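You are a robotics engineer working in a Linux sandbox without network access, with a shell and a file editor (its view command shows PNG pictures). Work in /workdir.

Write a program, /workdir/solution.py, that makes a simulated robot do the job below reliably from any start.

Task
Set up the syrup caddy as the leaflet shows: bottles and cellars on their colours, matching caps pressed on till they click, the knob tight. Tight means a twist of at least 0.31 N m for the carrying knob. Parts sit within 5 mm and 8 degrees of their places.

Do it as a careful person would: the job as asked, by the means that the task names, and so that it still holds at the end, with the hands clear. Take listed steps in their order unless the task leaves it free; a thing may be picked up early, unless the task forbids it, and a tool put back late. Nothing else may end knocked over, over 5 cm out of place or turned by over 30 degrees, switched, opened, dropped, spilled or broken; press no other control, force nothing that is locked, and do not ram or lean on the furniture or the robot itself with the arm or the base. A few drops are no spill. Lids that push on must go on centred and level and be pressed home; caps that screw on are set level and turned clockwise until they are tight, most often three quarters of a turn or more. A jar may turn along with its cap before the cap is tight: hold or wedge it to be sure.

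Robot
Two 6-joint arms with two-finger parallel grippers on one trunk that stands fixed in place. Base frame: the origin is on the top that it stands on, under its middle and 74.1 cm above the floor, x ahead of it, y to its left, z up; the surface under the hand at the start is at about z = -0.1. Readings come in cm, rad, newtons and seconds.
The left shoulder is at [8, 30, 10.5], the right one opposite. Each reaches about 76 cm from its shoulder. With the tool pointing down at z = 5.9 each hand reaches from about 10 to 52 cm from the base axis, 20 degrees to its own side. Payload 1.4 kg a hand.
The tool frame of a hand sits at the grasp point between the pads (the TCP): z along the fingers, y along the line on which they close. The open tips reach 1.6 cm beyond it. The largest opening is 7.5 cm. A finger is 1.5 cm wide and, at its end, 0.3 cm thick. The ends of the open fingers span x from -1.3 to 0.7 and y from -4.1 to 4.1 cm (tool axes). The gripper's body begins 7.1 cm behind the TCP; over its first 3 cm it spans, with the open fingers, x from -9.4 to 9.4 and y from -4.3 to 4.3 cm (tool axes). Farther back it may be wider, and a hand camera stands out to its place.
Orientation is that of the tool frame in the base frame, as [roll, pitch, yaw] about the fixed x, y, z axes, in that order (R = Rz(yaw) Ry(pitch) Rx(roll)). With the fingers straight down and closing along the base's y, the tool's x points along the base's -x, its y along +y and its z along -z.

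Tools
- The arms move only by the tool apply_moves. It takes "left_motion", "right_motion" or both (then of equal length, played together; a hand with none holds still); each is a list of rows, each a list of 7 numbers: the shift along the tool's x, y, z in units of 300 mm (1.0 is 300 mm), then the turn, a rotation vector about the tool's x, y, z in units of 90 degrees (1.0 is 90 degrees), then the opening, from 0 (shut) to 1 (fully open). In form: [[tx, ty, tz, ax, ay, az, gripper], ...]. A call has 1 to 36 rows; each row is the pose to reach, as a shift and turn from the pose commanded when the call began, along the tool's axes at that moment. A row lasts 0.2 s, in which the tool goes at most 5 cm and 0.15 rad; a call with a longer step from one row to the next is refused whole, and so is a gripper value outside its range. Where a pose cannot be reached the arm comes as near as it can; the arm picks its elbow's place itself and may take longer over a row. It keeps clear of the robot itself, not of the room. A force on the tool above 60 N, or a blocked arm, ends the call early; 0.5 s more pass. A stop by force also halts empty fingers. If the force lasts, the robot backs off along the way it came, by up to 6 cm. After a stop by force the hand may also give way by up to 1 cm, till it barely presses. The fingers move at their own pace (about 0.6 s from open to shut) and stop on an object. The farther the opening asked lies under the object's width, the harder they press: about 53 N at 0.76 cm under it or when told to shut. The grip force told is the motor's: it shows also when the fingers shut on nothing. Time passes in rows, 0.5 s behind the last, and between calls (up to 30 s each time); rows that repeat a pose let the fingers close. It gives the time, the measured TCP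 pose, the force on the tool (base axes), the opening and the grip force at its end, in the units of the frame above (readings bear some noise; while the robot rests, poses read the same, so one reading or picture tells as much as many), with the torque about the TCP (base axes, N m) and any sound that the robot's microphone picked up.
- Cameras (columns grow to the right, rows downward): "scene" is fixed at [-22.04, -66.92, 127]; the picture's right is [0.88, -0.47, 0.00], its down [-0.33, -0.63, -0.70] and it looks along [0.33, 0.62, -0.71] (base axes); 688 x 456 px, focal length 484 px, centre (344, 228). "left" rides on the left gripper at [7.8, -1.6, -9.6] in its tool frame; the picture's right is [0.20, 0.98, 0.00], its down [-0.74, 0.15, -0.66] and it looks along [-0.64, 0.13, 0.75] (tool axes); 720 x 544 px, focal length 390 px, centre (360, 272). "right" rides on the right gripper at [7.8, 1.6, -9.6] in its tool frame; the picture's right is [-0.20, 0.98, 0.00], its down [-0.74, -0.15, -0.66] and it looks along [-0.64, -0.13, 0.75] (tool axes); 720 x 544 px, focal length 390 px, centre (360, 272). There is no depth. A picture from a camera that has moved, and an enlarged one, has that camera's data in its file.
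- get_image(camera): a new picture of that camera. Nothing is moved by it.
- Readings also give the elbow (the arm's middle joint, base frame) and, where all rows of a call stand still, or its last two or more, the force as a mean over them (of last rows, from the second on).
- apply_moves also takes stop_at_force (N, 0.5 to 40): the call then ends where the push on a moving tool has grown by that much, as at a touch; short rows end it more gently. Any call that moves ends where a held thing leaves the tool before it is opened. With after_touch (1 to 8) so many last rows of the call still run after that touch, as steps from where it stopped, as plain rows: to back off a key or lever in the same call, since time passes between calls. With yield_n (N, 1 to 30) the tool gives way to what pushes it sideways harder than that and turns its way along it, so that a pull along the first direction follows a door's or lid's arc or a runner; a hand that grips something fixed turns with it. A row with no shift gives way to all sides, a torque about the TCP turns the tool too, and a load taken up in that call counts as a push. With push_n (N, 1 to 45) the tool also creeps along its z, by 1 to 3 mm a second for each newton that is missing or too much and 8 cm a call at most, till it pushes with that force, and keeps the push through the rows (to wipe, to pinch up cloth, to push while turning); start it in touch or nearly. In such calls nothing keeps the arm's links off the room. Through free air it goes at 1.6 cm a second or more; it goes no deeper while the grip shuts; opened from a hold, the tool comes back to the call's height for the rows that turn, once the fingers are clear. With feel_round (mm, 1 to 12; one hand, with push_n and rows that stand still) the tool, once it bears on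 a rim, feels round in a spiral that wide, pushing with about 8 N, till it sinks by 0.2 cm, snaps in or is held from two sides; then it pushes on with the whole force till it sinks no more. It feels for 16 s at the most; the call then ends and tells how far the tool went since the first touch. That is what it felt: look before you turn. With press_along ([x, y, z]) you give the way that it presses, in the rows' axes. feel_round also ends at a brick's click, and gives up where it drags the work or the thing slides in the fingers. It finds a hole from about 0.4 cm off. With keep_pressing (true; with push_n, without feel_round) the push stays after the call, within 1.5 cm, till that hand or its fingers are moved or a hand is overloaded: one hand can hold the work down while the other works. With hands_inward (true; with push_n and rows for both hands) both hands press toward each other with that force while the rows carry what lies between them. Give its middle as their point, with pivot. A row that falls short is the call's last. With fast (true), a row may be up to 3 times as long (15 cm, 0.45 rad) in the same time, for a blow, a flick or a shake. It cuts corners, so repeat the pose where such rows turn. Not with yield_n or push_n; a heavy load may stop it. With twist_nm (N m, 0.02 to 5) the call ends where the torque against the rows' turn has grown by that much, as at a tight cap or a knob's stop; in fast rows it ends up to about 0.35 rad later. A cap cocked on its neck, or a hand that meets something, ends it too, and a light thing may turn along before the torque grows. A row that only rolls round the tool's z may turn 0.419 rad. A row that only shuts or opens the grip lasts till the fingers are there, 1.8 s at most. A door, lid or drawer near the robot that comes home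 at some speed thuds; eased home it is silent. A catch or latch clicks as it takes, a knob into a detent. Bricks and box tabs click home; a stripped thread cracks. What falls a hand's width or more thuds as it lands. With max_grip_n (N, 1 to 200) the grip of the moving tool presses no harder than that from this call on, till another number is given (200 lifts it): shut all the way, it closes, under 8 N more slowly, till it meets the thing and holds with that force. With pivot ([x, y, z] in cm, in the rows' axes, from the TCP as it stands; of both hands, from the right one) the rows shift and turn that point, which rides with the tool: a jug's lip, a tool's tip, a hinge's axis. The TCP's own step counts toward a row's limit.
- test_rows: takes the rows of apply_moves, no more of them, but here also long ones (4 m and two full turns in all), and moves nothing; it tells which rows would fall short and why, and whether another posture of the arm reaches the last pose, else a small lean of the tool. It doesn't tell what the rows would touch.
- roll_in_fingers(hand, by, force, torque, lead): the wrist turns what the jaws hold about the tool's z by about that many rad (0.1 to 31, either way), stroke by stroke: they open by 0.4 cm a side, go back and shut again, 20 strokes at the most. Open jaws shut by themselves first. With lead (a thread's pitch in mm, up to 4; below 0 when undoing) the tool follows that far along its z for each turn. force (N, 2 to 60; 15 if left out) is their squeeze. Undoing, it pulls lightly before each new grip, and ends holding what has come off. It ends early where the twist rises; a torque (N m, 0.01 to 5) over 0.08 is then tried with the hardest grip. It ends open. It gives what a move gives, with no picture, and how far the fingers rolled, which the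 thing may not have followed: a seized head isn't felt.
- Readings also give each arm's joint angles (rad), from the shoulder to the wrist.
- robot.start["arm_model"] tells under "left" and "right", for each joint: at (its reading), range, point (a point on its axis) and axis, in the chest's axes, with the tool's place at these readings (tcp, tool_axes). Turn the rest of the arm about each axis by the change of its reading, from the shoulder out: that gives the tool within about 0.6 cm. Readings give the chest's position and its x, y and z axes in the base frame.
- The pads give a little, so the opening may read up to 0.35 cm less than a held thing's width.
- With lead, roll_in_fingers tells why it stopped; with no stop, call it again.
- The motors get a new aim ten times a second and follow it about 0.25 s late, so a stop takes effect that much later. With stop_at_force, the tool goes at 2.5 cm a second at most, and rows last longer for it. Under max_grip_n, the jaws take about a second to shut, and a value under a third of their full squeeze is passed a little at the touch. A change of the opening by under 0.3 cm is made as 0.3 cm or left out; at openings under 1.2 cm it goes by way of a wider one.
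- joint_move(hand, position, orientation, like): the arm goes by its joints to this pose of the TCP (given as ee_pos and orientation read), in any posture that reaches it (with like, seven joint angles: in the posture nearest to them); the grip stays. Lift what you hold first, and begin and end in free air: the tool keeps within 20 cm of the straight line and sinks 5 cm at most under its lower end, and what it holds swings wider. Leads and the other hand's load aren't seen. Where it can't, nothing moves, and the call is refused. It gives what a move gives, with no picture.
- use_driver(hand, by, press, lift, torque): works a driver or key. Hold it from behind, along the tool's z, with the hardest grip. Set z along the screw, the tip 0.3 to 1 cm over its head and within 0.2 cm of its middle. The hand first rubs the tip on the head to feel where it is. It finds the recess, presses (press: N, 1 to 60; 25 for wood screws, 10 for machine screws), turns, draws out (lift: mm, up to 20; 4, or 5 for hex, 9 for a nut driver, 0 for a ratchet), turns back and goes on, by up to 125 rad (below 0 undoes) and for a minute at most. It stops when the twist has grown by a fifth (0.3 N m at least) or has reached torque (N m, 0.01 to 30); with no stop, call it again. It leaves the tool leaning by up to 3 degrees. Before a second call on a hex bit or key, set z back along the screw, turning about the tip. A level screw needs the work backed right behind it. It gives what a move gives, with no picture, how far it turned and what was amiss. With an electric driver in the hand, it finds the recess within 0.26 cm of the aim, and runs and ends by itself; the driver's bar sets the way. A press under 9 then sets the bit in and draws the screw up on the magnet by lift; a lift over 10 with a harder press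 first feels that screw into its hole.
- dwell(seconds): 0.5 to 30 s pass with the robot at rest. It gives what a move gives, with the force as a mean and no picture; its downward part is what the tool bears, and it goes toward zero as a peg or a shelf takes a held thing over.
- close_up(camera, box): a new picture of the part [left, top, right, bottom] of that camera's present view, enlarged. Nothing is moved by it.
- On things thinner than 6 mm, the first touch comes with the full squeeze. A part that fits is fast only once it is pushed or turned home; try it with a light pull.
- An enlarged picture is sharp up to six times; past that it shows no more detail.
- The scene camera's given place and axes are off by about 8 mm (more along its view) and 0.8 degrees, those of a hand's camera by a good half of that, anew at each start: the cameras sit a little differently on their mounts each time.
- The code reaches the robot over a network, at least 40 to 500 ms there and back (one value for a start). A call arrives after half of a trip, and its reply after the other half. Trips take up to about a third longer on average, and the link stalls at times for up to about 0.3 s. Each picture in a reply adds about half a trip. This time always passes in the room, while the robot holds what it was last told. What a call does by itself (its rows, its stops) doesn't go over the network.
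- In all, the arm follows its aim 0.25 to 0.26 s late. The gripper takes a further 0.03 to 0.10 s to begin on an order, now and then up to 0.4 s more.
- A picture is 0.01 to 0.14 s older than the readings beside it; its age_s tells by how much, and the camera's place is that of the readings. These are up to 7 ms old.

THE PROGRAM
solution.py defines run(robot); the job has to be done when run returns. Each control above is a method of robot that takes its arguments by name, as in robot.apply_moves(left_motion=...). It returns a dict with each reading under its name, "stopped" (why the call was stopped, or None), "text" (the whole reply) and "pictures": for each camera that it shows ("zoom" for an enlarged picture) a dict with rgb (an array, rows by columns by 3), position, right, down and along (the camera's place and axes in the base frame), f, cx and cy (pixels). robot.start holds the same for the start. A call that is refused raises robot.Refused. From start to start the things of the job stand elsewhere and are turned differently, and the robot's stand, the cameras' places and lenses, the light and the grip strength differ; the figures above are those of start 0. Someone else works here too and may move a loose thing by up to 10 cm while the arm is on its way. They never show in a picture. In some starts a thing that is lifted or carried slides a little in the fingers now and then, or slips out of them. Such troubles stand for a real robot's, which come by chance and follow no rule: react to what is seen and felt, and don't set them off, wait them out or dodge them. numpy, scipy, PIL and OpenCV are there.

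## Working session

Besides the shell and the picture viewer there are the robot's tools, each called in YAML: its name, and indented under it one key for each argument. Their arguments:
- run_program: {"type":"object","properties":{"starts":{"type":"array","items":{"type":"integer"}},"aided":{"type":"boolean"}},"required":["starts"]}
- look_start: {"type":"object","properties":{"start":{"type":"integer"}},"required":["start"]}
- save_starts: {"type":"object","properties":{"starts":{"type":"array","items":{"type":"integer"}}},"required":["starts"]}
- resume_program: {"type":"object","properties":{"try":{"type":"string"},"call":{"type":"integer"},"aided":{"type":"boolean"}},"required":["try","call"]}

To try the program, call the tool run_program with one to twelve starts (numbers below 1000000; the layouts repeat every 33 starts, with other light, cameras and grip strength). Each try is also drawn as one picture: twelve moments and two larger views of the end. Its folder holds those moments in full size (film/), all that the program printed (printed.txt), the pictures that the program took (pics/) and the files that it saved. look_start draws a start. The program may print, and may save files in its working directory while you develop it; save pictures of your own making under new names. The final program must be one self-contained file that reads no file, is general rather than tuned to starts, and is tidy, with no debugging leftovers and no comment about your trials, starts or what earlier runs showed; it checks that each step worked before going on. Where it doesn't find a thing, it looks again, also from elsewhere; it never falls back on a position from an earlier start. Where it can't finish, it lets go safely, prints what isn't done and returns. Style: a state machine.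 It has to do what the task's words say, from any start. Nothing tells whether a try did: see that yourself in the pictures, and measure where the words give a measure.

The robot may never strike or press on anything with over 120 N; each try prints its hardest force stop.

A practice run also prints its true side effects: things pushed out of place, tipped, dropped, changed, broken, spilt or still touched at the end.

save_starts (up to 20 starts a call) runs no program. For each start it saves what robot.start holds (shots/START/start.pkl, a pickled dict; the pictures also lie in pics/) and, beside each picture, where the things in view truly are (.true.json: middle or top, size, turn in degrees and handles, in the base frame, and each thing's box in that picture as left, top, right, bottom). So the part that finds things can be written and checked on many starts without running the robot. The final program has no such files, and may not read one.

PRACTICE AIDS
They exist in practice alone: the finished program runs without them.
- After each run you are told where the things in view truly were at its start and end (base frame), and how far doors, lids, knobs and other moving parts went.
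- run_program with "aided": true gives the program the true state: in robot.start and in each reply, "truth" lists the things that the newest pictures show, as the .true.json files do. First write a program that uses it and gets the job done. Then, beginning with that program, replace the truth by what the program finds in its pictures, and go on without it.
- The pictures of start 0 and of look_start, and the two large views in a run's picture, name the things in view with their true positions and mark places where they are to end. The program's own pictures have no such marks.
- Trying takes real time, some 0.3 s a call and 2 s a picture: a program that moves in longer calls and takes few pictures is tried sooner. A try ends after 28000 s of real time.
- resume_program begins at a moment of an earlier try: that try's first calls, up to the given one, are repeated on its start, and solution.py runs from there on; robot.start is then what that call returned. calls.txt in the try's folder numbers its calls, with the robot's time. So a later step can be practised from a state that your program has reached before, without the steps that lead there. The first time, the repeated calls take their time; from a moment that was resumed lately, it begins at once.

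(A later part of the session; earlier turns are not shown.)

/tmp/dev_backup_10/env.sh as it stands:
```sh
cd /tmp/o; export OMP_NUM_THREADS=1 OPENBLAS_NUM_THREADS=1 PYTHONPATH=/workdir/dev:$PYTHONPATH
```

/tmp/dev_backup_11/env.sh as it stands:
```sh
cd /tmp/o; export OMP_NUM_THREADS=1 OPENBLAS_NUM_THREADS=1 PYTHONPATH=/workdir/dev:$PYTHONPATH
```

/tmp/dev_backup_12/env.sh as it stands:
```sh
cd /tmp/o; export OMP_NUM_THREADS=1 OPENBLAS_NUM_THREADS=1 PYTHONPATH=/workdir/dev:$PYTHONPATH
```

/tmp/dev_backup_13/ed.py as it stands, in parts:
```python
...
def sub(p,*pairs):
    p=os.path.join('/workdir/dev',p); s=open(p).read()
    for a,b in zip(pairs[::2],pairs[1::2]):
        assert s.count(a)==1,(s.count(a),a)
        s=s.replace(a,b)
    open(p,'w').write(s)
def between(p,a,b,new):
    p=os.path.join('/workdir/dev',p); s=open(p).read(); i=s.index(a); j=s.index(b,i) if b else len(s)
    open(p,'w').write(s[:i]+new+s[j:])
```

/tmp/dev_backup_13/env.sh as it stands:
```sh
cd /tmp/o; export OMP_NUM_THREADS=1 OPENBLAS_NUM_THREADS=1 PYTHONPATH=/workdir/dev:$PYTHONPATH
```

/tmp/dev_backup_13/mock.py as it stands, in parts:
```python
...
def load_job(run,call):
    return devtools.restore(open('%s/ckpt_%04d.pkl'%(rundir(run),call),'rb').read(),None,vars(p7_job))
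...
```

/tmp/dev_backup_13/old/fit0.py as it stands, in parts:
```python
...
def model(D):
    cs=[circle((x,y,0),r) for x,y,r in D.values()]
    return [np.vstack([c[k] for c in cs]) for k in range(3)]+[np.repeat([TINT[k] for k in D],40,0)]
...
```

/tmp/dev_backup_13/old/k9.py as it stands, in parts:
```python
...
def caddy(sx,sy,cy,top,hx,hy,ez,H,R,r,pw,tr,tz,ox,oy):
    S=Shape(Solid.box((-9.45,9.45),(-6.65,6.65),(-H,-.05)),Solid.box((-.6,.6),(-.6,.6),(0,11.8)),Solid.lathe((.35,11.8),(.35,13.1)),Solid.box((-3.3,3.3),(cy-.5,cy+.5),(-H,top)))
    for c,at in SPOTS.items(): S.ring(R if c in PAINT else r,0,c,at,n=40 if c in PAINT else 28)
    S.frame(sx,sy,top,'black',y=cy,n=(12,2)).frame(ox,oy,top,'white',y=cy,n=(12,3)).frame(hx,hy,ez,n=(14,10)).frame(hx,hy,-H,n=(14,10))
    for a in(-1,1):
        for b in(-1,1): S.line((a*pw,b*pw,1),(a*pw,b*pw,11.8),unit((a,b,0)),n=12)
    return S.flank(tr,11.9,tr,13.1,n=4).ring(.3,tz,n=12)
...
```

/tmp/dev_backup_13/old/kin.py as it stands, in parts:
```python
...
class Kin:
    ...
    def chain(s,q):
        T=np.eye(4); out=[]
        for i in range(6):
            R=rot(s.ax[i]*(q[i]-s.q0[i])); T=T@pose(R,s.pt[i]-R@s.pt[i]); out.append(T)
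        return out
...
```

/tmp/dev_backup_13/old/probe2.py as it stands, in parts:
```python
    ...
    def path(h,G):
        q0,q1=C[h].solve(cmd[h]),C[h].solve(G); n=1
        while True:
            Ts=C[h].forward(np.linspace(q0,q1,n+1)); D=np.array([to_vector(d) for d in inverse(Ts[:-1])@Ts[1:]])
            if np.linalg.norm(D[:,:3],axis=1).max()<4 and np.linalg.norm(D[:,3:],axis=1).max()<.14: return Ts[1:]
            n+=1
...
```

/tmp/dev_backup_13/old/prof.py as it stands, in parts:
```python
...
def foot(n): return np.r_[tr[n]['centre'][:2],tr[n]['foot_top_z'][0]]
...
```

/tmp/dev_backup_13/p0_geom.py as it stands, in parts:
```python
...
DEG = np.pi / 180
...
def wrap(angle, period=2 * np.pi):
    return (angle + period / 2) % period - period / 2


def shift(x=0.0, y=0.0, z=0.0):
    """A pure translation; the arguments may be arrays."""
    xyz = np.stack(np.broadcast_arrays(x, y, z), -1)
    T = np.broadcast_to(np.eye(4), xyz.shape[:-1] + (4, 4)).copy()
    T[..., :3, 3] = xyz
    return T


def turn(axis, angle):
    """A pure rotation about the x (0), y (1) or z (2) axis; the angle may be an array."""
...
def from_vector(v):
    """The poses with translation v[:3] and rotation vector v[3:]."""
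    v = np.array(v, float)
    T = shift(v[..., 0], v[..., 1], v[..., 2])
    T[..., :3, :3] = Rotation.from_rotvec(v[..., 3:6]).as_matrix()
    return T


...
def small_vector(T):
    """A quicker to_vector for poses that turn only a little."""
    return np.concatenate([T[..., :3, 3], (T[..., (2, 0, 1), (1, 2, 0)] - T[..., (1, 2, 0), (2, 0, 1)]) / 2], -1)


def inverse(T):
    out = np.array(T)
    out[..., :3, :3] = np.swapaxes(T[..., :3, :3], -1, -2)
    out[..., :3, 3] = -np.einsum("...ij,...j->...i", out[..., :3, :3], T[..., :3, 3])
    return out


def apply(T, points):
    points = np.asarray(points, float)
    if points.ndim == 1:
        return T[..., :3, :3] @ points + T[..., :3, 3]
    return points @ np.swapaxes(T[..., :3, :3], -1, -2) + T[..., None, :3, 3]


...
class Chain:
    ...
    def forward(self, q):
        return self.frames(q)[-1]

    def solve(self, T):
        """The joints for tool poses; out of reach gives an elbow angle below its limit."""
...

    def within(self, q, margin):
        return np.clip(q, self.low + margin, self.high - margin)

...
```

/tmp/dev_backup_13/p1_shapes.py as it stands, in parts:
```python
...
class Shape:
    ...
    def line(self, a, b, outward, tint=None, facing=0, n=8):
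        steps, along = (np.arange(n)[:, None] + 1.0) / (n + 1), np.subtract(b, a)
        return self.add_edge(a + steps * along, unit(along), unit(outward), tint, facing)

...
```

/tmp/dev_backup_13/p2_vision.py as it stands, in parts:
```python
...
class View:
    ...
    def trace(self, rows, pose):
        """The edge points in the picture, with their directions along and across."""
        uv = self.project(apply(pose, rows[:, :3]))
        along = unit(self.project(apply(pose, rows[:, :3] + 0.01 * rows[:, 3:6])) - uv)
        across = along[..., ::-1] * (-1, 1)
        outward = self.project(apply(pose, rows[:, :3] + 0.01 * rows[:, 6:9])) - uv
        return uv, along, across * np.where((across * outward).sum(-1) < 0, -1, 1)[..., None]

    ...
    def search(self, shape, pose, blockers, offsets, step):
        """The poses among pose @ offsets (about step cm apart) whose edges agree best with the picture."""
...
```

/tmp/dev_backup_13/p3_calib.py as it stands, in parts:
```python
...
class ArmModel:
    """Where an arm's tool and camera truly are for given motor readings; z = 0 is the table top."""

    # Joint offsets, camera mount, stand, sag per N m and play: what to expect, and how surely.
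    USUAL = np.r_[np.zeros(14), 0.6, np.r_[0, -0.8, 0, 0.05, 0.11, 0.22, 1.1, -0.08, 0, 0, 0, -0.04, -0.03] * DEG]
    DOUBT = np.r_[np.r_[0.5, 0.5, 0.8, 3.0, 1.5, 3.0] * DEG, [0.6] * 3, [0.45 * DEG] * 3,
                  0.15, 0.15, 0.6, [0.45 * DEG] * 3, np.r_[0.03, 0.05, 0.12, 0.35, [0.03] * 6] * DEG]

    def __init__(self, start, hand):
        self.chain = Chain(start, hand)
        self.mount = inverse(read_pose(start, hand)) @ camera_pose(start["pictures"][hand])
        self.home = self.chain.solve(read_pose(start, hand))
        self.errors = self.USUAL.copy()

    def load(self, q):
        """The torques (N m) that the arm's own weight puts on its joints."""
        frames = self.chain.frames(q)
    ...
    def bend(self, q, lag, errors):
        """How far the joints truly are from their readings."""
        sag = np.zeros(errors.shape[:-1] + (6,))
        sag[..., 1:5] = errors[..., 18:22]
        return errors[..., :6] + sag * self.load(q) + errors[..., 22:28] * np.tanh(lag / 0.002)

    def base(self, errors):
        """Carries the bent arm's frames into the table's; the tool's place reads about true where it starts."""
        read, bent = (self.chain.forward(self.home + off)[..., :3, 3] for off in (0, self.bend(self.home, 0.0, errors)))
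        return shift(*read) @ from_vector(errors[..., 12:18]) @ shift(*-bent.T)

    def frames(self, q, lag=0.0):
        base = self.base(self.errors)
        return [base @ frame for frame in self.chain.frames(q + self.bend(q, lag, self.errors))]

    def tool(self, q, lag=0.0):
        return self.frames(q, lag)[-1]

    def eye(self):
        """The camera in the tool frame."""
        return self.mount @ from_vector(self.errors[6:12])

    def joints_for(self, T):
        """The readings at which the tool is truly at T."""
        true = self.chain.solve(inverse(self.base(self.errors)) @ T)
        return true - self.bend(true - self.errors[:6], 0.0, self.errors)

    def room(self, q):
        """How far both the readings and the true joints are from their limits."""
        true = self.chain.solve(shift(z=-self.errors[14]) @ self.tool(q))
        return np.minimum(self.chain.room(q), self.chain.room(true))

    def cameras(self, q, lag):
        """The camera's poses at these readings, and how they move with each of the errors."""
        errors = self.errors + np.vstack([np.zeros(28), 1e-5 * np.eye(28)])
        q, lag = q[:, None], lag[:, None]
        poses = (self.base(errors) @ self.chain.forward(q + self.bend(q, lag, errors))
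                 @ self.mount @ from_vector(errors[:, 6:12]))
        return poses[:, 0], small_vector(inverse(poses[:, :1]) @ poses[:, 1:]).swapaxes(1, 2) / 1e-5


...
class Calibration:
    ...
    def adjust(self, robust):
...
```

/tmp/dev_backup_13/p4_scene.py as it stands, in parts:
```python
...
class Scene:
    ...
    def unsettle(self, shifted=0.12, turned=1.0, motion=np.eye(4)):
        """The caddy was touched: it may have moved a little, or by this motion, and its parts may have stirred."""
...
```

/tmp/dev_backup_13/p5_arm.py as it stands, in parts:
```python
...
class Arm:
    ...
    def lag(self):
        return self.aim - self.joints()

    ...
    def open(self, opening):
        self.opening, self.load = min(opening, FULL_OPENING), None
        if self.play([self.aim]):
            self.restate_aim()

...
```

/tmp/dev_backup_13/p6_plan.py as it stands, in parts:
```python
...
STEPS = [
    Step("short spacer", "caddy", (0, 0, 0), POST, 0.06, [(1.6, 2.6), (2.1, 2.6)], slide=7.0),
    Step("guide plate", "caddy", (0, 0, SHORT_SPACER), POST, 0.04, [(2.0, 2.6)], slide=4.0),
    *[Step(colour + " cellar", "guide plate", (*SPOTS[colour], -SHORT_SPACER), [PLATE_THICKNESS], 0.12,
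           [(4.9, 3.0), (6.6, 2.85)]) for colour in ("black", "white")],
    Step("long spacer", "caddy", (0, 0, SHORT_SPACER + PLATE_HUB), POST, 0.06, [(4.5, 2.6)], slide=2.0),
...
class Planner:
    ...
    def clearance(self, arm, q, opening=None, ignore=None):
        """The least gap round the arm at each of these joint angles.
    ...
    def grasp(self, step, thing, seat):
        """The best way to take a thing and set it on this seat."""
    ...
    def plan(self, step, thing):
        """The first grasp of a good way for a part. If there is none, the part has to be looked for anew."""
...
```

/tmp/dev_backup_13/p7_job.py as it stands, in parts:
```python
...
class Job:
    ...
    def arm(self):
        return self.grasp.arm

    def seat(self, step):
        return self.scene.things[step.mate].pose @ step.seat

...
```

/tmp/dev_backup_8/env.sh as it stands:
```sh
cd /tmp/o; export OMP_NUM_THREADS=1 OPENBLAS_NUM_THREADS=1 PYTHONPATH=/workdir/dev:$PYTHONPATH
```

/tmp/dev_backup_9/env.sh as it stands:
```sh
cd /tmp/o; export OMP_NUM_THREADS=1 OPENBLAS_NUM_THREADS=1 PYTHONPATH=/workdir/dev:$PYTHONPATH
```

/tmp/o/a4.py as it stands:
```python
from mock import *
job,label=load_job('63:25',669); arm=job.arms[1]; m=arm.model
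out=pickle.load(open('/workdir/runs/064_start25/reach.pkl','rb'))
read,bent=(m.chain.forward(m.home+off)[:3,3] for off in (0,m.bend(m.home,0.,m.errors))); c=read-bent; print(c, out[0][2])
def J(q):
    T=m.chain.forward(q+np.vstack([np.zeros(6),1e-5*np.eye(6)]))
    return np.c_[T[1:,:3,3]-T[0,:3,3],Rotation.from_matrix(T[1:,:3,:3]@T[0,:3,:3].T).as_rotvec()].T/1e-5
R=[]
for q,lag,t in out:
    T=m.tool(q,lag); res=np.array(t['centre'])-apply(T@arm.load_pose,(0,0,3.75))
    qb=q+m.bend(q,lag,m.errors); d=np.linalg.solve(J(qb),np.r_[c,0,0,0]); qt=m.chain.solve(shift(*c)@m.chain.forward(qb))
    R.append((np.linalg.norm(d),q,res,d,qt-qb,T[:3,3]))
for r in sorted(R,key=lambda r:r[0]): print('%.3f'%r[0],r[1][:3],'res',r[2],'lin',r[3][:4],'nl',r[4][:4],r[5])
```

```bash
. /workdir/dev/env.sh; cat /workdir/dev/ed.py; cat > a6.py <<'E'
from mock import *
import sys,time
for run,call in (('63:25',660),('63:58',633),('60:264',628),('59:232',639),('59:246',635),('60:275',711)):
    job,label=load_job(run,call); cal=job.scene.calibration
    t=time.process_time()
    for _ in range(6): cal.adjust(True)
    ta=(time.process_time()-t)/6
    out=[]
    for h,m in cal.models.items():
        S=[s for s in cal.shots if s.model is m]; v=np.array([small_vector(s.slip) for s in S]); w=np.array([x[2] for s in S for x in s.sightings.values()])
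        out+=[h,'slip rms %.4f max %.3f w %.3f'%(np.sqrt((v[:,:3]**2).mean()),np.abs(v[:,:3]).max(),w.mean())]
    t=time.process_time(); g=job.planner.plan(job.step,job.thing); tp=time.process_time()-t
    t=time.process_time(); job.planner.grasp(STEPS[0],job.scene.things['red cap'],job.seat(STEPS[0])); tq=time.process_time()-t
    print(run,*out,'| adjust %.3f plan %.2f %.2f'%(ta,tp,tq),g.note)
E
python a6.py; cd /workdir/dev; python - <<'E'
from ed import sub
sub('p3_calib.py','''    def base(self, errors):
        """Carries the bent arm's frames into the table's; the tool's place reads about true where it starts."""
        read, bent = (self.chain.forward(self.home + off)[..., :3, 3] for off in (0, self.bend(self.home, 0.0, errors)))
        return shift(*read) @ from_vector(errors[..., 12:18]) @ shift(*-bent.T)

    def frames(self, q, lag=0.0):
        base = self.base(self.errors)
        return [base @ frame for frame in self.chain.frames(q + self.bend(q, lag, self.errors))]
''','''    def base(self, q, errors):
        """Carries the frames of the arm, bent to these angles, into the table's.

        An offset makes the tool's place read about true where it starts. It fades where it takes much of a joint."""
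        read, bent = (self.chain.forward(self.home + off)[..., :3, 3] for off in (0, self.bend(self.home, 0.0, errors)))
        rates = np.abs(self.chain.rates(self.chain.within(q, 0.0), read - bent)).max(-1, keepdims=True)
        start = bent + (read - bent) / np.maximum(rates / self.MOST_OFFSET, 1)
        return shift(*np.moveaxis(start, -1, 0)) @ (from_vector(errors[..., 12:18]) @ shift(*-bent.T))

    def frames(self, q, lag=0.0):
        bent = q + self.bend(q, lag, self.errors)
        base = self.base(bent, self.errors)
        return [base @ frame for frame in self.chain.frames(bent)]
''')
sub('p3_calib.py','''        true = self.chain.solve(inverse(self.base(self.errors)) @ T)
        return true - self.bend(true - self.errors[:6], 0.0, self.errors)
''','''        bent = self.home
        for _ in range(5):
            bent = self.chain.solve(inverse(self.base(bent, self.errors)) @ T)
        return bent - self.bend(bent - self.errors[:6], 0.0, self.errors)
''')
sub('p3_calib.py','''        q, lag = q[:, None], lag[:, None]
        poses = (self.base(errors) @ self.chain.forward(q + self.bend(q, lag, errors))
                 @ self.mount @ from_vector(errors[:, 6:12]))
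''','''        bent = q[:, None] + self.bend(q[:, None], lag[:, None], errors)
        poses = self.base(bent, errors) @ self.chain.forward(bent) @ self.mount @ from_vector(errors[:, 6:12])
''')
sub('p3_calib.py','''[0.03] * 6] * DEG]
''','''[0.03] * 6] * DEG]
    MOST_OFFSET = 8 * DEG
''')
sub('p0_geom.py','''    def within(self, q, margin):
''','''    def rates(self, q, velocity):
        """How fast the joints turn while the tool shifts at this velocity."""
        T = self.forward(q)
        return wrap(self.solve(shift(*1e-3 * velocity.T) @ T) - self.solve(T)) / 1e-3

    def within(self, q, margin):
''')
E
cd /tmp/o; python a6.py; python a4.py | awk '{print $1,$5,$6,$7,$8,$9,$10}' | tail -12
```

```text
import os
def sub(p,*pairs):
    p=os.path.join('/workdir/dev',p); s=open(p).read()
    for a,b in zip(pairs[::2],pairs[1::2]):
        assert s.count(a)==1,(s.count(a),a)
        s=s.replace(a,b)
    open(p,'w').write(s)
def between(p,a,b,new):
    p=os.path.join('/workdir/dev',p); s=open(p).read(); i=s.index(a); j=s.index(b,i) if b else len(s)
    open(p,'w').write(s[:i]+new+s[j:])
63:25 left slip rms 0.0225 max 0.087 w 0.912 right slip rms 0.0331 max 0.098 w 0.846 | adjust 0.067 plan 0.31 3.31 right rank 1 score -1.90 tilt 36 take -0.25 set -0.68 slide 0.0
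63:58 left slip rms 0.0271 max 0.090 w 0.891 right slip rms 0.0291 max 0.076 w 0.871 | adjust 0.057 plan 0.12 3.05 right rank 0 score -1.27 tilt 32 take -0.23 set -0.64 slide 0.0
60:264 left slip rms 0.0245 max 0.096 w 0.917 right slip rms 0.0207 max 0.073 w 0.891 | adjust 0.056 plan 0.04 3.91 right rank 0 score -0.43 tilt 8 take -0.10 set -0.29 slide 0.0
59:232 left slip rms 0.0388 max 0.178 w 0.853 right slip rms 0.0226 max 0.073 w 0.890 | adjust 0.075 plan 0.19 5.65 left rank 0 score -1.78 tilt 32 take -0.81 set -0.58 slide 0.0
59:246 left slip rms 0.0247 max 0.074 w 0.911 right slip rms 0.0181 max 0.039 w 0.920 | adjust 0.064 plan 0.15 4.37 right rank 1 score -1.93 tilt 36 take -0.26 set -0.71 slide 0.0
60:275 left slip rms 0.0256 max 0.081 w 0.899 right slip rms 0.0202 max 0.073 w 0.893 | adjust 0.067 plan 0.13 4.31 right rank 0 score -0.88 tilt 20 take -0.17 set -0.54 slide 0.0
63:25 left slip rms 0.0225 max 0.087 w 0.912 right slip rms 0.0339 max 0.128 w 0.842 | adjust 0.068 plan 0.35 3.61 right rank 1 score -1.97 tilt 36 take -0.25 set -0.75 slide 0.0
63:58 left slip rms 0.0271 max 0.089 w 0.891 right slip rms 0.0313 max 0.071 w 0.860 | adjust 0.063 plan 0.19 3.82 right rank 0 score -1.33 tilt 32 take -0.23 set -0.71 slide 0.0
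60:264 left slip rms 0.0245 max 0.096 w 0.917 right slip rms 0.0207 max 0.073 w 0.891 | adjust 0.064 plan 0.06 4.89 right rank 0 score -0.43 tilt 8 take -0.10 set -0.29 slide 0.0
59:232 left slip rms 0.0364 max 0.130 w 0.854 right slip rms 0.0214 max 0.077 w 0.895 | adjust 0.080 plan 0.23 5.87 left rank 0 score -1.97 tilt 32 take -1.00 set -0.58 slide 0.0
59:246 left slip rms 0.0247 max 0.074 w 0.911 right slip rms 0.0181 max 0.039 w 0.920 | adjust 0.066 plan 0.21 4.49 right rank 1 score -1.93 tilt 36 take -0.26 set -0.71 slide 0.0
60:275 left slip rms 0.0256 max 0.081 w 0.899 right slip rms 0.0202 max 0.073 w 0.893 | adjust 0.066 plan 0.17 5.22 right rank 0 score -0.88 tilt 20 take -0.17 set -0.54 slide 0.0
0.252 res [-0.09 0.06 -1.12] lin [-0.03
0.252 ] res [-0.04 -0.07 -1.09] lin
0.257 res [ 0.04 -0.01 -1.11] lin
0.259 res [-0.06 -0.01 -1.12] lin [-0.04
0.263 res [ 0.01 0.2 -1.08] lin
0.285 res [ 0.02 -0.05 -1.08] lin
0.300 res [-0.06 0.02 -1.13] lin [-0.03
0.312 res [-0.05 -0.02 -1.04] lin [-0.01
0.317 res [ 0.04 0.02 -1.14] lin
0.411 res [-0.11 0.01 -1.26] lin [-0.04
0.522 res [ 0.09 -0.09 -1.42] lin
0.524 res [ 0.02 0.12 -1.29] lin
```

```bash
. /workdir/dev/env.sh; cat > a7.py <<'E'
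from mock import *
import p3_calib
def make(flat_rate,flat_fade,joints,L):
    def base(self,q,errors):
        read, bent = (self.chain.forward(self.home + off)[..., :3, 3] for off in (0, self.bend(self.home, 0.0, errors)))
        c=read-bent
        rates=np.abs(self.chain.rates(self.chain.within(q,0.),c*(1,1,1-flat_rate)))[...,joints].max(-1,keepdims=True)
        start=read-c*(1,1,1-flat_fade)*(1-1/np.maximum(rates/(L*DEG),1))
        return shift(*np.moveaxis(start,-1,0))@(from_vector(errors[...,12:18])@shift(*-bent.T))
    return base
out=pickle.load(open('/workdir/runs/064_start25/reach.pkl','rb'))
q=np.array([o[0] for o in out]); lag=np.array([o[1] for o in out]); true=np.array([o[2]['centre'] for o in out])
A=list(range(6))
for v in ((0,0,A,999),(0,0,A,8),(0,1,A,8),(1,1,A,8),(1,1,A,8.6),(1,1,A,9),(1,1,[1,2,3],8.6),(1,1,[0,1,2],8.6)):
    ArmModel.base=make(*v); o=[]
    for run,call,h in (('63:58',633,'right'),('59:232',639,'left'),('63:25',669,'right')):
        job,label=load_job(run,call); cal=job.scene.calibration
        for _ in range(8): cal.adjust(True)
        m=cal.models[h]; S=[s for s in cal.shots if s.model is m]; u=np.array([small_vector(s.slip) for s in S]); w=np.array([x[2] for s in S for x in s.sightings.values()])
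        o+=['slip %.4f max %.3f w %.3f |'%(np.sqrt((u[:,:3]**2).mean()),np.abs(u[:,:3]).max(),w.mean())]
    res=true-apply(m.tool(q,lag)@job.arms[1].load_pose,(0,0,3.75))
    print(v,*o,'res',res.mean(0),np.round(res.std(0),3).tolist())
E
python a7.py
```

```text
(0, 0, [0, 1, 2, 3, 4, 5], 999) slip 0.0291 max 0.076 w 0.871 | slip 0.0388 max 0.178 w 0.853 | slip 0.0350 max 0.115 w 0.840 | res [-0.58  0.1  -0.9 ] [0.542, 0.112, 0.049]
(0, 0, [0, 1, 2, 3, 4, 5], 8) slip 0.0313 max 0.071 w 0.860 | slip 0.0364 max 0.130 w 0.854 | slip 0.0348 max 0.137 w 0.838 | res [-0.06  0.06 -1.07] [0.065, 0.078, 0.109]
(0, 1, [0, 1, 2, 3, 4, 5], 8) slip 0.0304 max 0.071 w 0.853 | slip 0.0360 max 0.130 w 0.855 | slip 0.0345 max 0.139 w 0.839 | res [-0.06  0.06 -0.98] [0.066, 0.078, 0.051]
(1, 1, [0, 1, 2, 3, 4, 5], 8) slip 0.0381 max 0.108 w 0.833 | slip 0.0358 max 0.128 w 0.856 | slip 0.0384 max 0.153 w 0.822 | res [ 0.04 -0.06 -1.  ] [0.115, 0.092, 0.057]
(1, 1, [0, 1, 2, 3, 4, 5], 8.6) slip 0.0334 max 0.071 w 0.851 | slip 0.0353 max 0.137 w 0.865 | slip 0.0342 max 0.134 w 0.836 | res [-0.01 -0.05 -0.96] [0.092, 0.089, 0.053]
(1, 1, [0, 1, 2, 3, 4, 5], 9) slip 0.0310 max 0.071 w 0.861 | slip 0.0350 max 0.142 w 0.867 | slip 0.0329 max 0.121 w 0.843 | res [-0.05 -0.05 -0.93] [0.084, 0.089, 0.05]
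(1, 1, [1, 2, 3], 8.6) slip 0.0291 max 0.075 w 0.871 | slip 0.0375 max 0.174 w 0.863 | slip 0.0343 max 0.117 w 0.842 | res [ 0.02 -0.1  -0.9 ] [0.11, 0.109, 0.05]
(1, 1, [0, 1, 2], 8.6) slip 0.0332 max 0.071 w 0.852 | slip 0.0375 max 0.165 w 0.854 | slip 0.0350 max 0.130 w 0.837 | res [ 0.02 -0.07 -0.92] [0.1, 0.093, 0.053]
```

```bash
. /workdir/dev/env.sh; cat > a8.py <<'E'
from mock import *
def install(mode,sag,cz,L,at):
    def pose(self,q,lag,errors):
        ch=self.chain
        read, bent = (ch.forward(self.home + off)[..., :3, 3] for off in (0, self.bend(self.home, 0.0, errors)))
        c0=read-bent
        c=c0 if sag else read-ch.forward(self.home+errors[...,:6])[...,:3,3]
        c=c+(0,0,cz)
        qb=q+self.bend(q,lag,errors)
        r=ch.rates(ch.within(qb if at else q+0*qb,0.),c); w=1/np.maximum(np.abs(r).max(-1,keepdims=True)/(L*DEG),1)
        stand=shift(*read)@from_vector(errors[...,12:18])@shift(*-read)@shift(*(c0-c).T)
        if mode=='lin': return stand@ch.forward(qb+w*r)
        return stand@shift(*np.moveaxis(w*c,-1,0))@ch.forward(qb)
    def cameras(self,q,lag):
        errors=self.errors+np.vstack([np.zeros(28),1e-5*np.eye(28)])
        poses=pose(self,q[:,None],lag[:,None],errors)@self.mount@from_vector(errors[:,6:12])
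        return poses[:,0],small_vector(inverse(poses[:,:1])@poses[:,1:]).swapaxes(1,2)/1e-5
    ArmModel.cameras=cameras; ArmModel.tool=lambda s,q,lag=0.: pose(s,q,lag,s.errors)
out=pickle.load(open('/workdir/runs/064_start25/reach.pkl','rb'))
q=np.array([o[0] for o in out]); lag=np.array([o[1] for o in out]); true=np.array([o[2]['centre'] for o in out])
for v in (('lin',1,0,8,1),('lin',0,0,8,1),('lin',1,.5,8,1),('lin',1,.5,8.6,1),('lin',1,0,8,0),('lin',1,.5,8.6,0),('cart',1,.5,8.6,1),('cart',1,.5,9,1),('cart',1,.3,8.6,0),('cart',1,0,8.6,1)):
    install(*v); o=[]
    for run,call,h in (('63:58',633,'right'),('59:232',639,'left'),('60:264',628,'right'),('63:25',669,'right')):
        job,label=load_job(run,call); cal=job.scene.calibration
        for _ in range(8): cal.adjust(True)
        m=cal.models[h]; S=[s for s in cal.shots if s.model is m]; u=np.array([small_vector(s.slip) for s in S]); w=np.array([x[2] for s in S for x in s.sightings.values()])
        o+=['%.4f w %.3f |'%(np.sqrt((u[:,:3]**2).mean()),w.mean())]
    res=true-apply(m.tool(q,lag)@job.arms[1].load_pose,(0,0,3.75))
    print(v,*o,'res',res.mean(0),np.round(res.std(0),3).tolist())
E
python a8.py
```

```text
('lin', 1, 0, 8, 1) 0.0344 w 0.851 | 0.0426 w 0.839 | 0.0221 w 0.882 | 0.0425 w 0.810 | res [-0.05  0.02 -0.96] [0.066, 0.066, 0.099]
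('lin', 0, 0, 8, 1) 0.0341 w 0.855 | 0.0414 w 0.845 | 0.0222 w 0.881 | 0.0411 w 0.818 | res [-0.49  0.06 -0.91] [0.362, 0.093, 0.121]
('lin', 1, 0.5, 8, 1) 0.0370 w 0.828 | 0.0415 w 0.843 | 0.0231 w 0.880 | 0.0426 w 0.807 | res [ 0.05 -0.05 -0.95] [0.095, 0.086, 0.067]
('lin', 1, 0.5, 8.6, 1) 0.0340 w 0.845 | 0.0420 w 0.840 | 0.0231 w 0.880 | 0.0400 w 0.818 | res [ 0.   -0.07 -0.88] [0.091, 0.094, 0.059]
('lin', 1, 0, 8, 0) 0.0271 w 0.882 | 0.0252 w 0.901 | 0.0200 w 0.894 | 0.0309 w 0.863 | res [-0.04  0.07 -1.07] [0.064, 0.073, 0.114]
('lin', 1, 0.5, 8.6, 0) 0.0286 w 0.874 | 0.0262 w 0.902 | 0.0207 w 0.893 | 0.0310 w 0.858 | res [ 0.01  0.   -1.  ] [0.092, 0.078, 0.062]
('cart', 1, 0.5, 8.6, 1) 0.0328 w 0.850 | 0.0353 w 0.865 | 0.0207 w 0.891 | 0.0340 w 0.838 | res [-0.01 -0.02 -0.98] [0.077, 0.078, 0.06]
('cart', 1, 0.5, 9, 1) 0.0305 w 0.860 | 0.0350 w 0.868 | 0.0207 w 0.891 | 0.0328 w 0.843 | res [-0.05 -0.03 -0.94] [0.075, 0.081, 0.054]
('cart', 1, 0.3, 8.6, 0) 0.0298 w 0.866 | 0.0347 w 0.869 | 0.0207 w 0.891 | 0.0335 w 0.840 | res [-0.03 -0.01 -0.98] [0.065, 0.075, 0.074]
('cart', 1, 0, 8.6, 1) 0.0300 w 0.867 | 0.0358 w 0.862 | 0.0207 w 0.891 | 0.0337 w 0.840 | res [-0.14  0.05 -1.02] [0.092, 0.077, 0.109]
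```

```bash
. /workdir/dev/env.sh; cat > a9.py <<'E'
from mock import *
import sys
def install(cz,L,loadat,damp):
    def pose(self,q,lag,errors):
        ch=self.chain
        read, bent = (ch.forward(self.home + off)[..., :3, 3] for off in (0, self.bend(self.home, 0.0, errors)))
        c0=read-bent; c=c0+(0,0,cz)
        r=ch.rates(ch.within(q,0.),c); w=1/np.maximum(np.abs(r).max(-1,keepdims=True)/(L*DEG),1)
        qb=q+self.bend(q+loadat*(w*r+errors[...,:6]),lag,errors)
        stand=shift(*read)@from_vector(errors[...,12:18])@shift(*-read)@shift(*(c0-c).T)
        return stand@ch.forward(qb+w*r*damp)
    def cameras(self,q,lag):
        errors=self.errors+np.vstack([np.zeros(28),1e-5*np.eye(28)])
        poses=pose(self,q[:,None],lag[:,None],errors)@self.mount@from_vector(errors[:,6:12])
        return poses[:,0],small_vector(inverse(poses[:,:1])@poses[:,1:]).swapaxes(1,2)/1e-5
    ArmModel.cameras=cameras; ArmModel.tool=lambda s,q,lag=0.: pose(s,q,lag,s.errors)
out=pickle.load(open('/workdir/runs/064_start25/reach.pkl','rb'))
q=np.array([o[0] for o in out]); lag=np.array([o[1] for o in out]); true=np.array([o[2]['centre'] for o in out])
for v in ((0,8,0,1),(0,8,1,1),(.2,8.2,1,1),(.2,8.2,0,1),(-.2,8,0,1)):
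    install(*v); o=[]
    for run,call,h in (('63:58',633,'right'),('59:232',639,'left'),('60:264',628,'right'),('63:25',669,'right')):
        job,label=load_job(run,call); cal=job.scene.calibration
        for _ in range(10): cal.adjust(True)
        m=cal.models[h]; S=[s for s in cal.shots if s.model is m]; u=np.array([small_vector(s.slip) for s in S]); w=np.array([x[2] for s in S for x in s.sightings.values()])
        o+=['%.4f w %.3f |'%(np.sqrt((u[:,:3]**2).mean()),w.mean())]
        if v==(0,8,0,1): e=m.errors; print('   ',e[:6]/DEG,e[12:15],e[15:18]/DEG,e[18:]/DEG)
    res=true-apply(m.tool(q,lag)@job.arms[1].load_pose,(0,0,3.75))
    print(v,*o,'res',res.mean(0),np.round(res.std(0),3).tolist())
    if v==(0,8,0,1): print(np.c_[q[:,2],res][np.argsort(q[:,2])][::3].T)
E
python a9.py
```

```text
    [ 0.29  0.05 -0.28  7.   -0.26  2.63] [ 0.15 -0.01  1.16] [ 0.34 -0.46 -0.01] [ 0.03  0.12  0.38  1.09 -0.11 -0.03 -0.   -0.   -0.02 -0.03]
    [ 0.2   0.68 -0.88  6.22  0.7   1.27] [0.29 0.16 0.34] [-0.21 -1.08  0.02] [ 0.03  0.14  0.3   1.28 -0.09 -0.01 -0.01 -0.03 -0.04 -0.04]
    [-0.13  0.33 -0.14 -5.04 -0.57  1.97] [0.05 0.03 0.08] [-0.09 -1.02  0.1 ] [ 0.05  0.12  0.24  1.16 -0.11 -0.   -0.02 -0.01 -0.02 -0.01]
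    [ 0.21  0.06 -0.28  7.   -0.3   3.34] [ 0.17 -0.03  1.27] [ 0.3  -0.59  0.13] [ 0.03  0.13  0.39  1.01 -0.11 -0.01  0.   -0.02 -0.05 -0.05]
(0, 8, 0, 1) 0.0271 w 0.882 | 0.0252 w 0.901 | 0.0200 w 0.894 | 0.0309 w 0.863 | res [-0.04  0.07 -1.07] [0.064, 0.073, 0.114]
[[ 0.53  0.78  0.89  0.92  1.02  1.05  1.07  1.1   1.14  1.15  1.18  1.19  1.21  1.23  1.24  1.26  1.29]
 [-0.   -0.04 -0.12 -0.13 -0.07 -0.04 -0.05 -0.12 -0.01 -0.04  0.01  0.03 -0.03 -0.01  0.01  0.02 -0.13]
 [ 0.19  0.03  0.07  0.06  0.06  0.3  -0.01  0.28  0.2   0.07 -0.05 -0.06  0.04 -0.    0.15 -0.02  0.07]
 [-1.34 -1.15 -1.07 -1.18 -0.96 -1.15 -1.15 -1.03 -1.08 -1.05 -1.09 -0.88 -0.94 -1.03 -1.06 -1.11 -0.91]]
(0, 8, 1, 1) 0.0278 w 0.880 | 0.0258 w 0.898 | 0.0200 w 0.894 | 0.0315 w 0.862 | res [-0.04  0.07 -1.08] [0.065, 0.075, 0.118]
(0.2, 8.2, 1, 1) 0.0285 w 0.876 | 0.0255 w 0.900 | 0.0204 w 0.894 | 0.0317 w 0.860 | res [-0.01  0.04 -1.06] [0.069, 0.07, 0.098]
(0.2, 8.2, 0, 1) 0.0277 w 0.879 | 0.0251 w 0.902 | 0.0203 w 0.893 | 0.0311 w 0.861 | res [-0.01  0.05 -1.05] [0.071, 0.07, 0.093]
(-0.2, 8, 0, 1) 0.0268 w 0.885 | 0.0253 w 0.900 | 0.0197 w 0.895 | 0.0294 w 0.869 | res [-0.08  0.1  -1.08] [0.07, 0.083, 0.131]
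```

```bash
. /workdir/dev/env.sh; cat > a10.py <<'E'
from mock import *
import sys,os,re
res={}
for d in sorted(glob.glob('/workdir/runs/060_*')+glob.glob('/workdir/runs/059_*')+glob.glob('/workdir/runs/063_*')):
    if not os.path.exists(d+'/trace.txt'): continue
    call=int(re.search(r'\[(\d+)\|[^\n]*===== pick sign',open(d+'/trace.txt').read()).group(1)); b=os.path.basename(d)
    job,label=load_job('%s:%s'%(b[:3],b[9:]),call); cal=job.scene.calibration
    for _ in range(8): cal.adjust(True)
    for h,m in cal.models.items():
        S=[s for s in cal.shots if s.model is m]; u=np.array([small_vector(s.slip) for s in S]); w=np.array([x[2] for s in S for x in s.sightings.values()])
        res[b,h]=(np.sqrt((u[:,:3]**2).mean()),w.mean(),m.errors)
pickle.dump(res,open(sys.argv[1],'wb'))
E
(PYTHONPATH=/tmp/dev_backup_13 python a10.py old.pkl &) ; cd /workdir/dev; python - <<'E'
from ed import sub,between
between('p3_calib.py','    def base(self, q, errors):','    def tool(self, q, lag=0.0):','''    def true_joints(self, q, lag, errors):
        """The joints with their bends, and with the limited offset that makes the tool's place read true at home."""
        read, bent = (self.chain.forward(self.home + off)[..., :3, 3] for off in (0, self.bend(self.home, 0.0, errors)))
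        offset = self.chain.rates(self.chain.within(q, 0.0), read - bent)
        offset /= np.maximum(np.abs(offset).max(-1, keepdims=True) / self.MOST_OFFSET, 1)
        return q + self.bend(q, lag, errors) + offset

    def base(self, errors):
        """Carries the arm's frames into the table's."""
        home = shift(*self.chain.forward(self.home)[:3, 3])
        return home @ from_vector(errors[..., 12:18]) @ inverse(home)

    def frames(self, q, lag=0.0):
        base = self.base(self.errors)
        return [base @ frame for frame in self.chain.frames(self.true_joints(q, lag, self.errors))]

''')
sub('p3_calib.py','''        bent = self.home
        for _ in range(5):
            bent = self.chain.solve(inverse(self.base(bent, self.errors)) @ T)
        return bent - self.bend(bent - self.errors[:6], 0.0, self.errors)
''','''        q = true = self.chain.solve(inverse(self.base(self.errors)) @ T)
        for _ in range(6):
            q = q + true - self.true_joints(q, 0.0, self.errors)
        return q
''','''        bent = q[:, None] + self.bend(q[:, None], lag[:, None], errors)
        poses = self.base(bent, errors) @ self.chain.forward(bent) @ self.mount @ from_vector(errors[:, 6:12])
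''','''        tools = self.base(errors) @ self.chain.forward(self.true_joints(q[:, None], lag[:, None], errors))
        poses = tools @ self.mount @ from_vector(errors[:, 6:12])
''','''        """How far the joints truly are from their readings."""''','''        """How far the joints' own errors, their sag and their play take them from their readings."""''')
E
cd /tmp/o; python a10.py new.pkl; sleep 5; cat > a11.py <<'E'
from mock import *
a,b=(pickle.load(open(f,'rb')) for f in ('old.pkl','new.pkl'))
for k in a:
    if abs(a[k][0]-b[k][0])>.0008: print(k,'%.4f -> %.4f   %.3f -> %.3f'%(a[k][0],b[k][0],a[k][1],b[k][1]))
U=np.r_[[DEG]*6,1,1,1,[DEG]*3,1,1,1,[DEG]*13]
for r in (a,b):
    print(np.mean([v[0] for v in r.values()]),np.mean([v[1] for v in r.values()])); E=np.array([v[2] for v in r.values()])/U; print(E.mean(0)); print(E.std(0))
print(ArmModel.USUAL/U); print(ArmModel.DOUBT/U)
# round trip of joints_for
for run,call,h in (('63:58',633,'right'),('60:264',628,'right'),('60:278',653,'left')):
    job,_=load_job(run,call); m=job.scene.calibration.models[h]; arm=job.arms[h=='right']
    q=np.random.default_rng(0).uniform((-1.9,-1.2,.44,.3,-1.,-1.9),(1.9,1.2,2.6,1.5,1.,1.9),(4000,6)); q=q[(m.room(q)>0)&(job.planner.clearance(arm,q)>.3)]
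    T=m.tool(q); e=np.linalg.norm((m.tool(m.joints_for(T))-T)[:,:3,3],axis=1); rho=np.hypot(*(m.chain.frames(q)[3][:,:2,3]-m.chain.foot[:2]).T)
    print(len(q),np.percentile(e,[50,90,99,100]),'rho>8',e[rho>8].max(),'rho>5',e[rho>5].max())
E
python a11.py; python a6.py
```

```text
63:25 left slip rms 0.0224 max 0.087 w 0.913 right slip rms 0.0313 max 0.131 w 0.865 | adjust 0.073 plan 0.44 4.85 right rank 1 score -1.98 tilt 36 take -0.25 set -0.76 slide 0.0
63:58 left slip rms 0.0274 max 0.088 w 0.891 right slip rms 0.0271 max 0.072 w 0.882 | adjust 0.067 plan 0.26 4.88 right rank 0 score -1.33 tilt 32 take -0.23 set -0.71 slide 0.0
60:264 left slip rms 0.0244 max 0.096 w 0.917 right slip rms 0.0200 max 0.066 w 0.894 | adjust 0.069 plan 0.08 5.93 right rank 0 score -0.43 tilt 8 take -0.10 set -0.29 slide 0.0
59:232 left slip rms 0.0252 max 0.082 w 0.901 right slip rms 0.0209 max 0.068 w 0.897 | adjust 0.083 plan 0.31 7.07 left rank 0 score -1.96 tilt 32 take -0.99 set -0.58 slide 0.0
59:246 left slip rms 0.0248 max 0.070 w 0.911 right slip rms 0.0172 max 0.040 w 0.922 | adjust 0.065 plan 0.26 5.24 right rank 1 score -1.95 tilt 36 take -0.26 set -0.73 slide 0.0
60:275 left slip rms 0.0257 max 0.081 w 0.899 right slip rms 0.0200 max 0.071 w 0.894 | adjust 0.067 plan 0.21 6.17 right rank 0 score -0.88 tilt 20 take -0.17 set -0.54 slide 0.0Traceback (most recent call last):
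  File "/tmp/o/a10.py", line 1, in <module>
    from mock import *
  File "/tmp/dev_backup_13/mock.py", line 2, in <module>
    import devtools,builtins,pickle,glob,time
  File "/tmp/dev_backup_13/devtools.py", line 3, in <module>
    import numpy as np, cv2
ModuleNotFoundError: No module named 'cv2'
Traceback (most recent call last):
  File "/tmp/o/a11.py", line 2, in <module>
    a,b=(pickle.load(open(f,'rb')) for f in ('old.pkl','new.pkl'))
    ^^^
  File "/tmp/o/a11.py", line 2, in <genexpr>
    a,b=(pickle.load(open(f,'rb')) for f in ('old.pkl','new.pkl'))
                     ~~~~^^^^^^^^
FileNotFoundError: [Errno 2] No such file or directory: 'old.pkl'
```

```bash
. /workdir/dev/env.sh; PYTHONPATH=/tmp/dev_backup_13:$PYTHONPATH python a10.py old.pkl; python a11.py
```

```text
('059_start232', 'left') 0.0388 -> 0.0252   0.853 -> 0.901
('059_start232', 'right') 0.0226 -> 0.0209   0.890 -> 0.897
('059_start239', 'right') 0.0240 -> 0.0220   0.880 -> 0.881
('059_start244', 'left') 0.0269 -> 0.0278   0.898 -> 0.895
('059_start246', 'right') 0.0181 -> 0.0172   0.920 -> 0.922
('059_start249', 'left') 0.0208 -> 0.0222   0.894 -> 0.890
('060_start276', 'right') 0.0265 -> 0.0226   0.862 -> 0.882
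('060_start278', 'right') 0.0287 -> 0.0274   0.879 -> 0.880
('060_start282', 'right') 0.0247 -> 0.0257   0.898 -> 0.891
('063_start25', 'right') 0.0331 -> 0.0313   0.846 -> 0.865
('063_start58', 'right') 0.0291 -> 0.0271   0.871 -> 0.882
0.02401052323923652 0.9024714129738585
[ 0.04  0.22 -0.35  0.81  0.04  0.35 -0.01  0.07 -0.06  0.07 -0.    0.06  0.06  0.05  0.58  0.07 -0.8   0.03  0.05  0.12  0.27  1.04 -0.1  -0.01  0.   -0.01 -0.04 -0.04]
[0.19 0.34 0.3  2.47 1.17 2.39 0.27 0.28 0.52 0.23 0.22 0.19 0.05 0.09 0.36 0.17 0.36 0.16 0.01 0.03 0.08 0.15 0.02 0.01 0.01 0.01 0.02 0.01]
0.02350751276456839 0.9044347005665538
[-0.    0.26 -0.34  0.8   0.05  0.34 -0.01  0.07 -0.06  0.08  0.    0.06  0.07  0.05  0.61  0.07 -0.85  0.07  0.04  0.12  0.29  1.02 -0.1  -0.01  0.   -0.01 -0.04 -0.04]
[0.41 0.32 0.29 2.48 1.17 2.39 0.27 0.29 0.52 0.23 0.23 0.2  0.06 0.08 0.37 0.16 0.37 0.28 0.01 0.03 0.07 0.14 0.02 0.01 0.01 0.01 0.01 0.01]
[ 0.    0.    0.    0.    0.    0.    0.    0.    0.    0.    0.    0.    0.    0.    0.6   0.   -0.8   0.    0.05  0.11  0.22  1.1  -0.08  0.    0.    0.   -0.04 -0.03]
[0.5  0.5  0.8  3.   1.5  3.   0.6  0.6  0.6  0.45 0.45 0.45 0.15 0.15 0.6  0.45 0.45 0.45 0.03 0.05 0.12 0.35 0.03 0.03 0.03 0.03 0.03 0.03]
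865 [0.   0.   0.11 8.41] rho>8 0.003970394582422724 rho>5 0.022764793090424434
576 [0.   0.   0.01 0.04] rho>8 0.0026020996803100675 rho>5 0.0032916432095328467
1052 [0.   0.   0.   3.82] rho>8 0.00040071879855580367 rho>5 0.0009676178222847207
```

```bash
. /workdir/dev/env.sh; cat > a12.py <<'E'
from mock import *
for run,call in (('63:25',660),('63:58',633)):
  for dx,dy,da in ((0,0,0),(.5,0,0),(1,0,0),(0,.8,0),(0,0,3),(0,0,6),(0,0,-6),(.7,.5,3),(-1,-1,0),(-2,-2,0)):
    job,label=load_job(run,call); cal=job.scene.calibration
    for _ in range(4): cal.adjust(True)
    c=shift(*job.scene.caddy.pose[:3,3]); job.scene.unsettle(motion=shift(dx,dy)@c@turn(2,da*DEG)@inverse(c))
    g=job.planner.grasp(job.step,job.thing,job.seat(job.step)); arm=g.arm
    T=job.seat(job.step)@g.setting; q=arm.line(T,2.35,0)
    spare=[d for d in np.arange(0,3,.1) if arm.model.room(arm.line(shift(d*.8,d*.6)@T,2.35,0)).min()>-.015]
    print(run,dx,dy,da,g.note,'room %.2f gap %.2f spare %.1f'%(arm.model.room(q).min(),job.planner.clearance(arm,q,1.9,job.thing).min(),max(spare or [-1])))
E
python a12.py
```

```text
63:25 0 0 0 right rank 1 score -1.98 tilt 36 take -0.25 set -0.76 slide 0.0 room 0.16 gap 0.73 spare 0.7
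63:25 0.5 0 0 right rank 1 score -2.02 tilt 36 take -0.25 set -0.81 slide 0.0 room 0.06 gap 0.73 spare 0.2
63:25 1 0 0 right rank 0 score -2.60 tilt 36 take -0.25 set -1.88 slide 0.0 room 0.03 gap 0.44 spare 0.1
63:25 0 0.8 0 right rank 1 score -2.01 tilt 36 take -0.25 set -0.80 slide 0.0 room 0.08 gap 0.73 spare 0.3
63:25 0 0 3 right rank 0 score -2.59 tilt 36 take -0.25 set -1.87 slide 0.0 room 0.08 gap 0.44 spare 0.2
63:25 0 0 6 right rank 1 score -4.06 tilt 44 take -0.35 set -2.61 slide 0.0 room 0.18 gap 0.30 spare 0.8
63:25 0 0 -6 right rank 0 score -1.23 tilt 28 take -0.21 set -0.70 slide 0.0 room 0.07 gap 1.16 spare 0.2
63:25 0.7 0.5 3 right rank 1 score -4.05 tilt 44 take -0.35 set -2.59 slide 0.0 room 0.19 gap 0.30 spare 0.8
63:25 -1 -1 0 right rank 0 score -1.09 tilt 28 take -0.21 set -0.56 slide 0.0 room 0.12 gap 1.16 spare 0.4
63:25 -2 -2 0 right rank 0 score -0.92 tilt 24 take -0.18 set -0.49 slide 0.0 room 0.15 gap 1.17 spare 0.9
63:58 0 0 0 right rank 0 score -1.33 tilt 32 take -0.23 set -0.71 slide 0.0 room 0.17 gap 0.76 spare 0.7
63:58 0.5 0 0 right rank 0 score -1.38 tilt 32 take -0.23 set -0.75 slide 0.0 room 0.08 gap 0.76 spare 0.3
63:58 1 0 0 right rank 1 score -2.06 tilt 36 take -0.26 set -0.84 slide 0.0 room 0.13 gap 0.69 spare 0.5
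63:58 0 0.8 0 right rank 0 score -1.37 tilt 32 take -0.23 set -0.74 slide 0.0 room 0.09 gap 0.76 spare 0.3
63:58 0 0 3 right rank 0 score -1.50 tilt 32 take -0.23 set -0.87 slide 0.0 room 0.02 gap 0.76 spare 0.1
63:58 0 0 6 right rank 0 score -2.76 tilt 36 take -0.26 set -2.04 slide 0.0 room 0.08 gap 0.39 spare 0.3
63:58 0 0 -6 right rank 0 score -1.04 tilt 28 take -0.21 set -0.51 slide 0.0 room 0.20 gap 1.06 spare 0.9
63:58 0.7 0.5 3 right rank 0 score -2.76 tilt 36 take -0.26 set -2.04 slide 0.0 room 0.04 gap 0.39 spare 0.1
63:58 -1 -1 0 right rank 0 score -1.03 tilt 28 take -0.21 set -0.50 slide 0.0 room 0.22 gap 1.06 spare 1.1
63:58 -2 -2 0 right rank 0 score -0.87 tilt 24 take -0.18 set -0.43 slide 0.0 room 0.20 gap 1.10 spare 1.5
```

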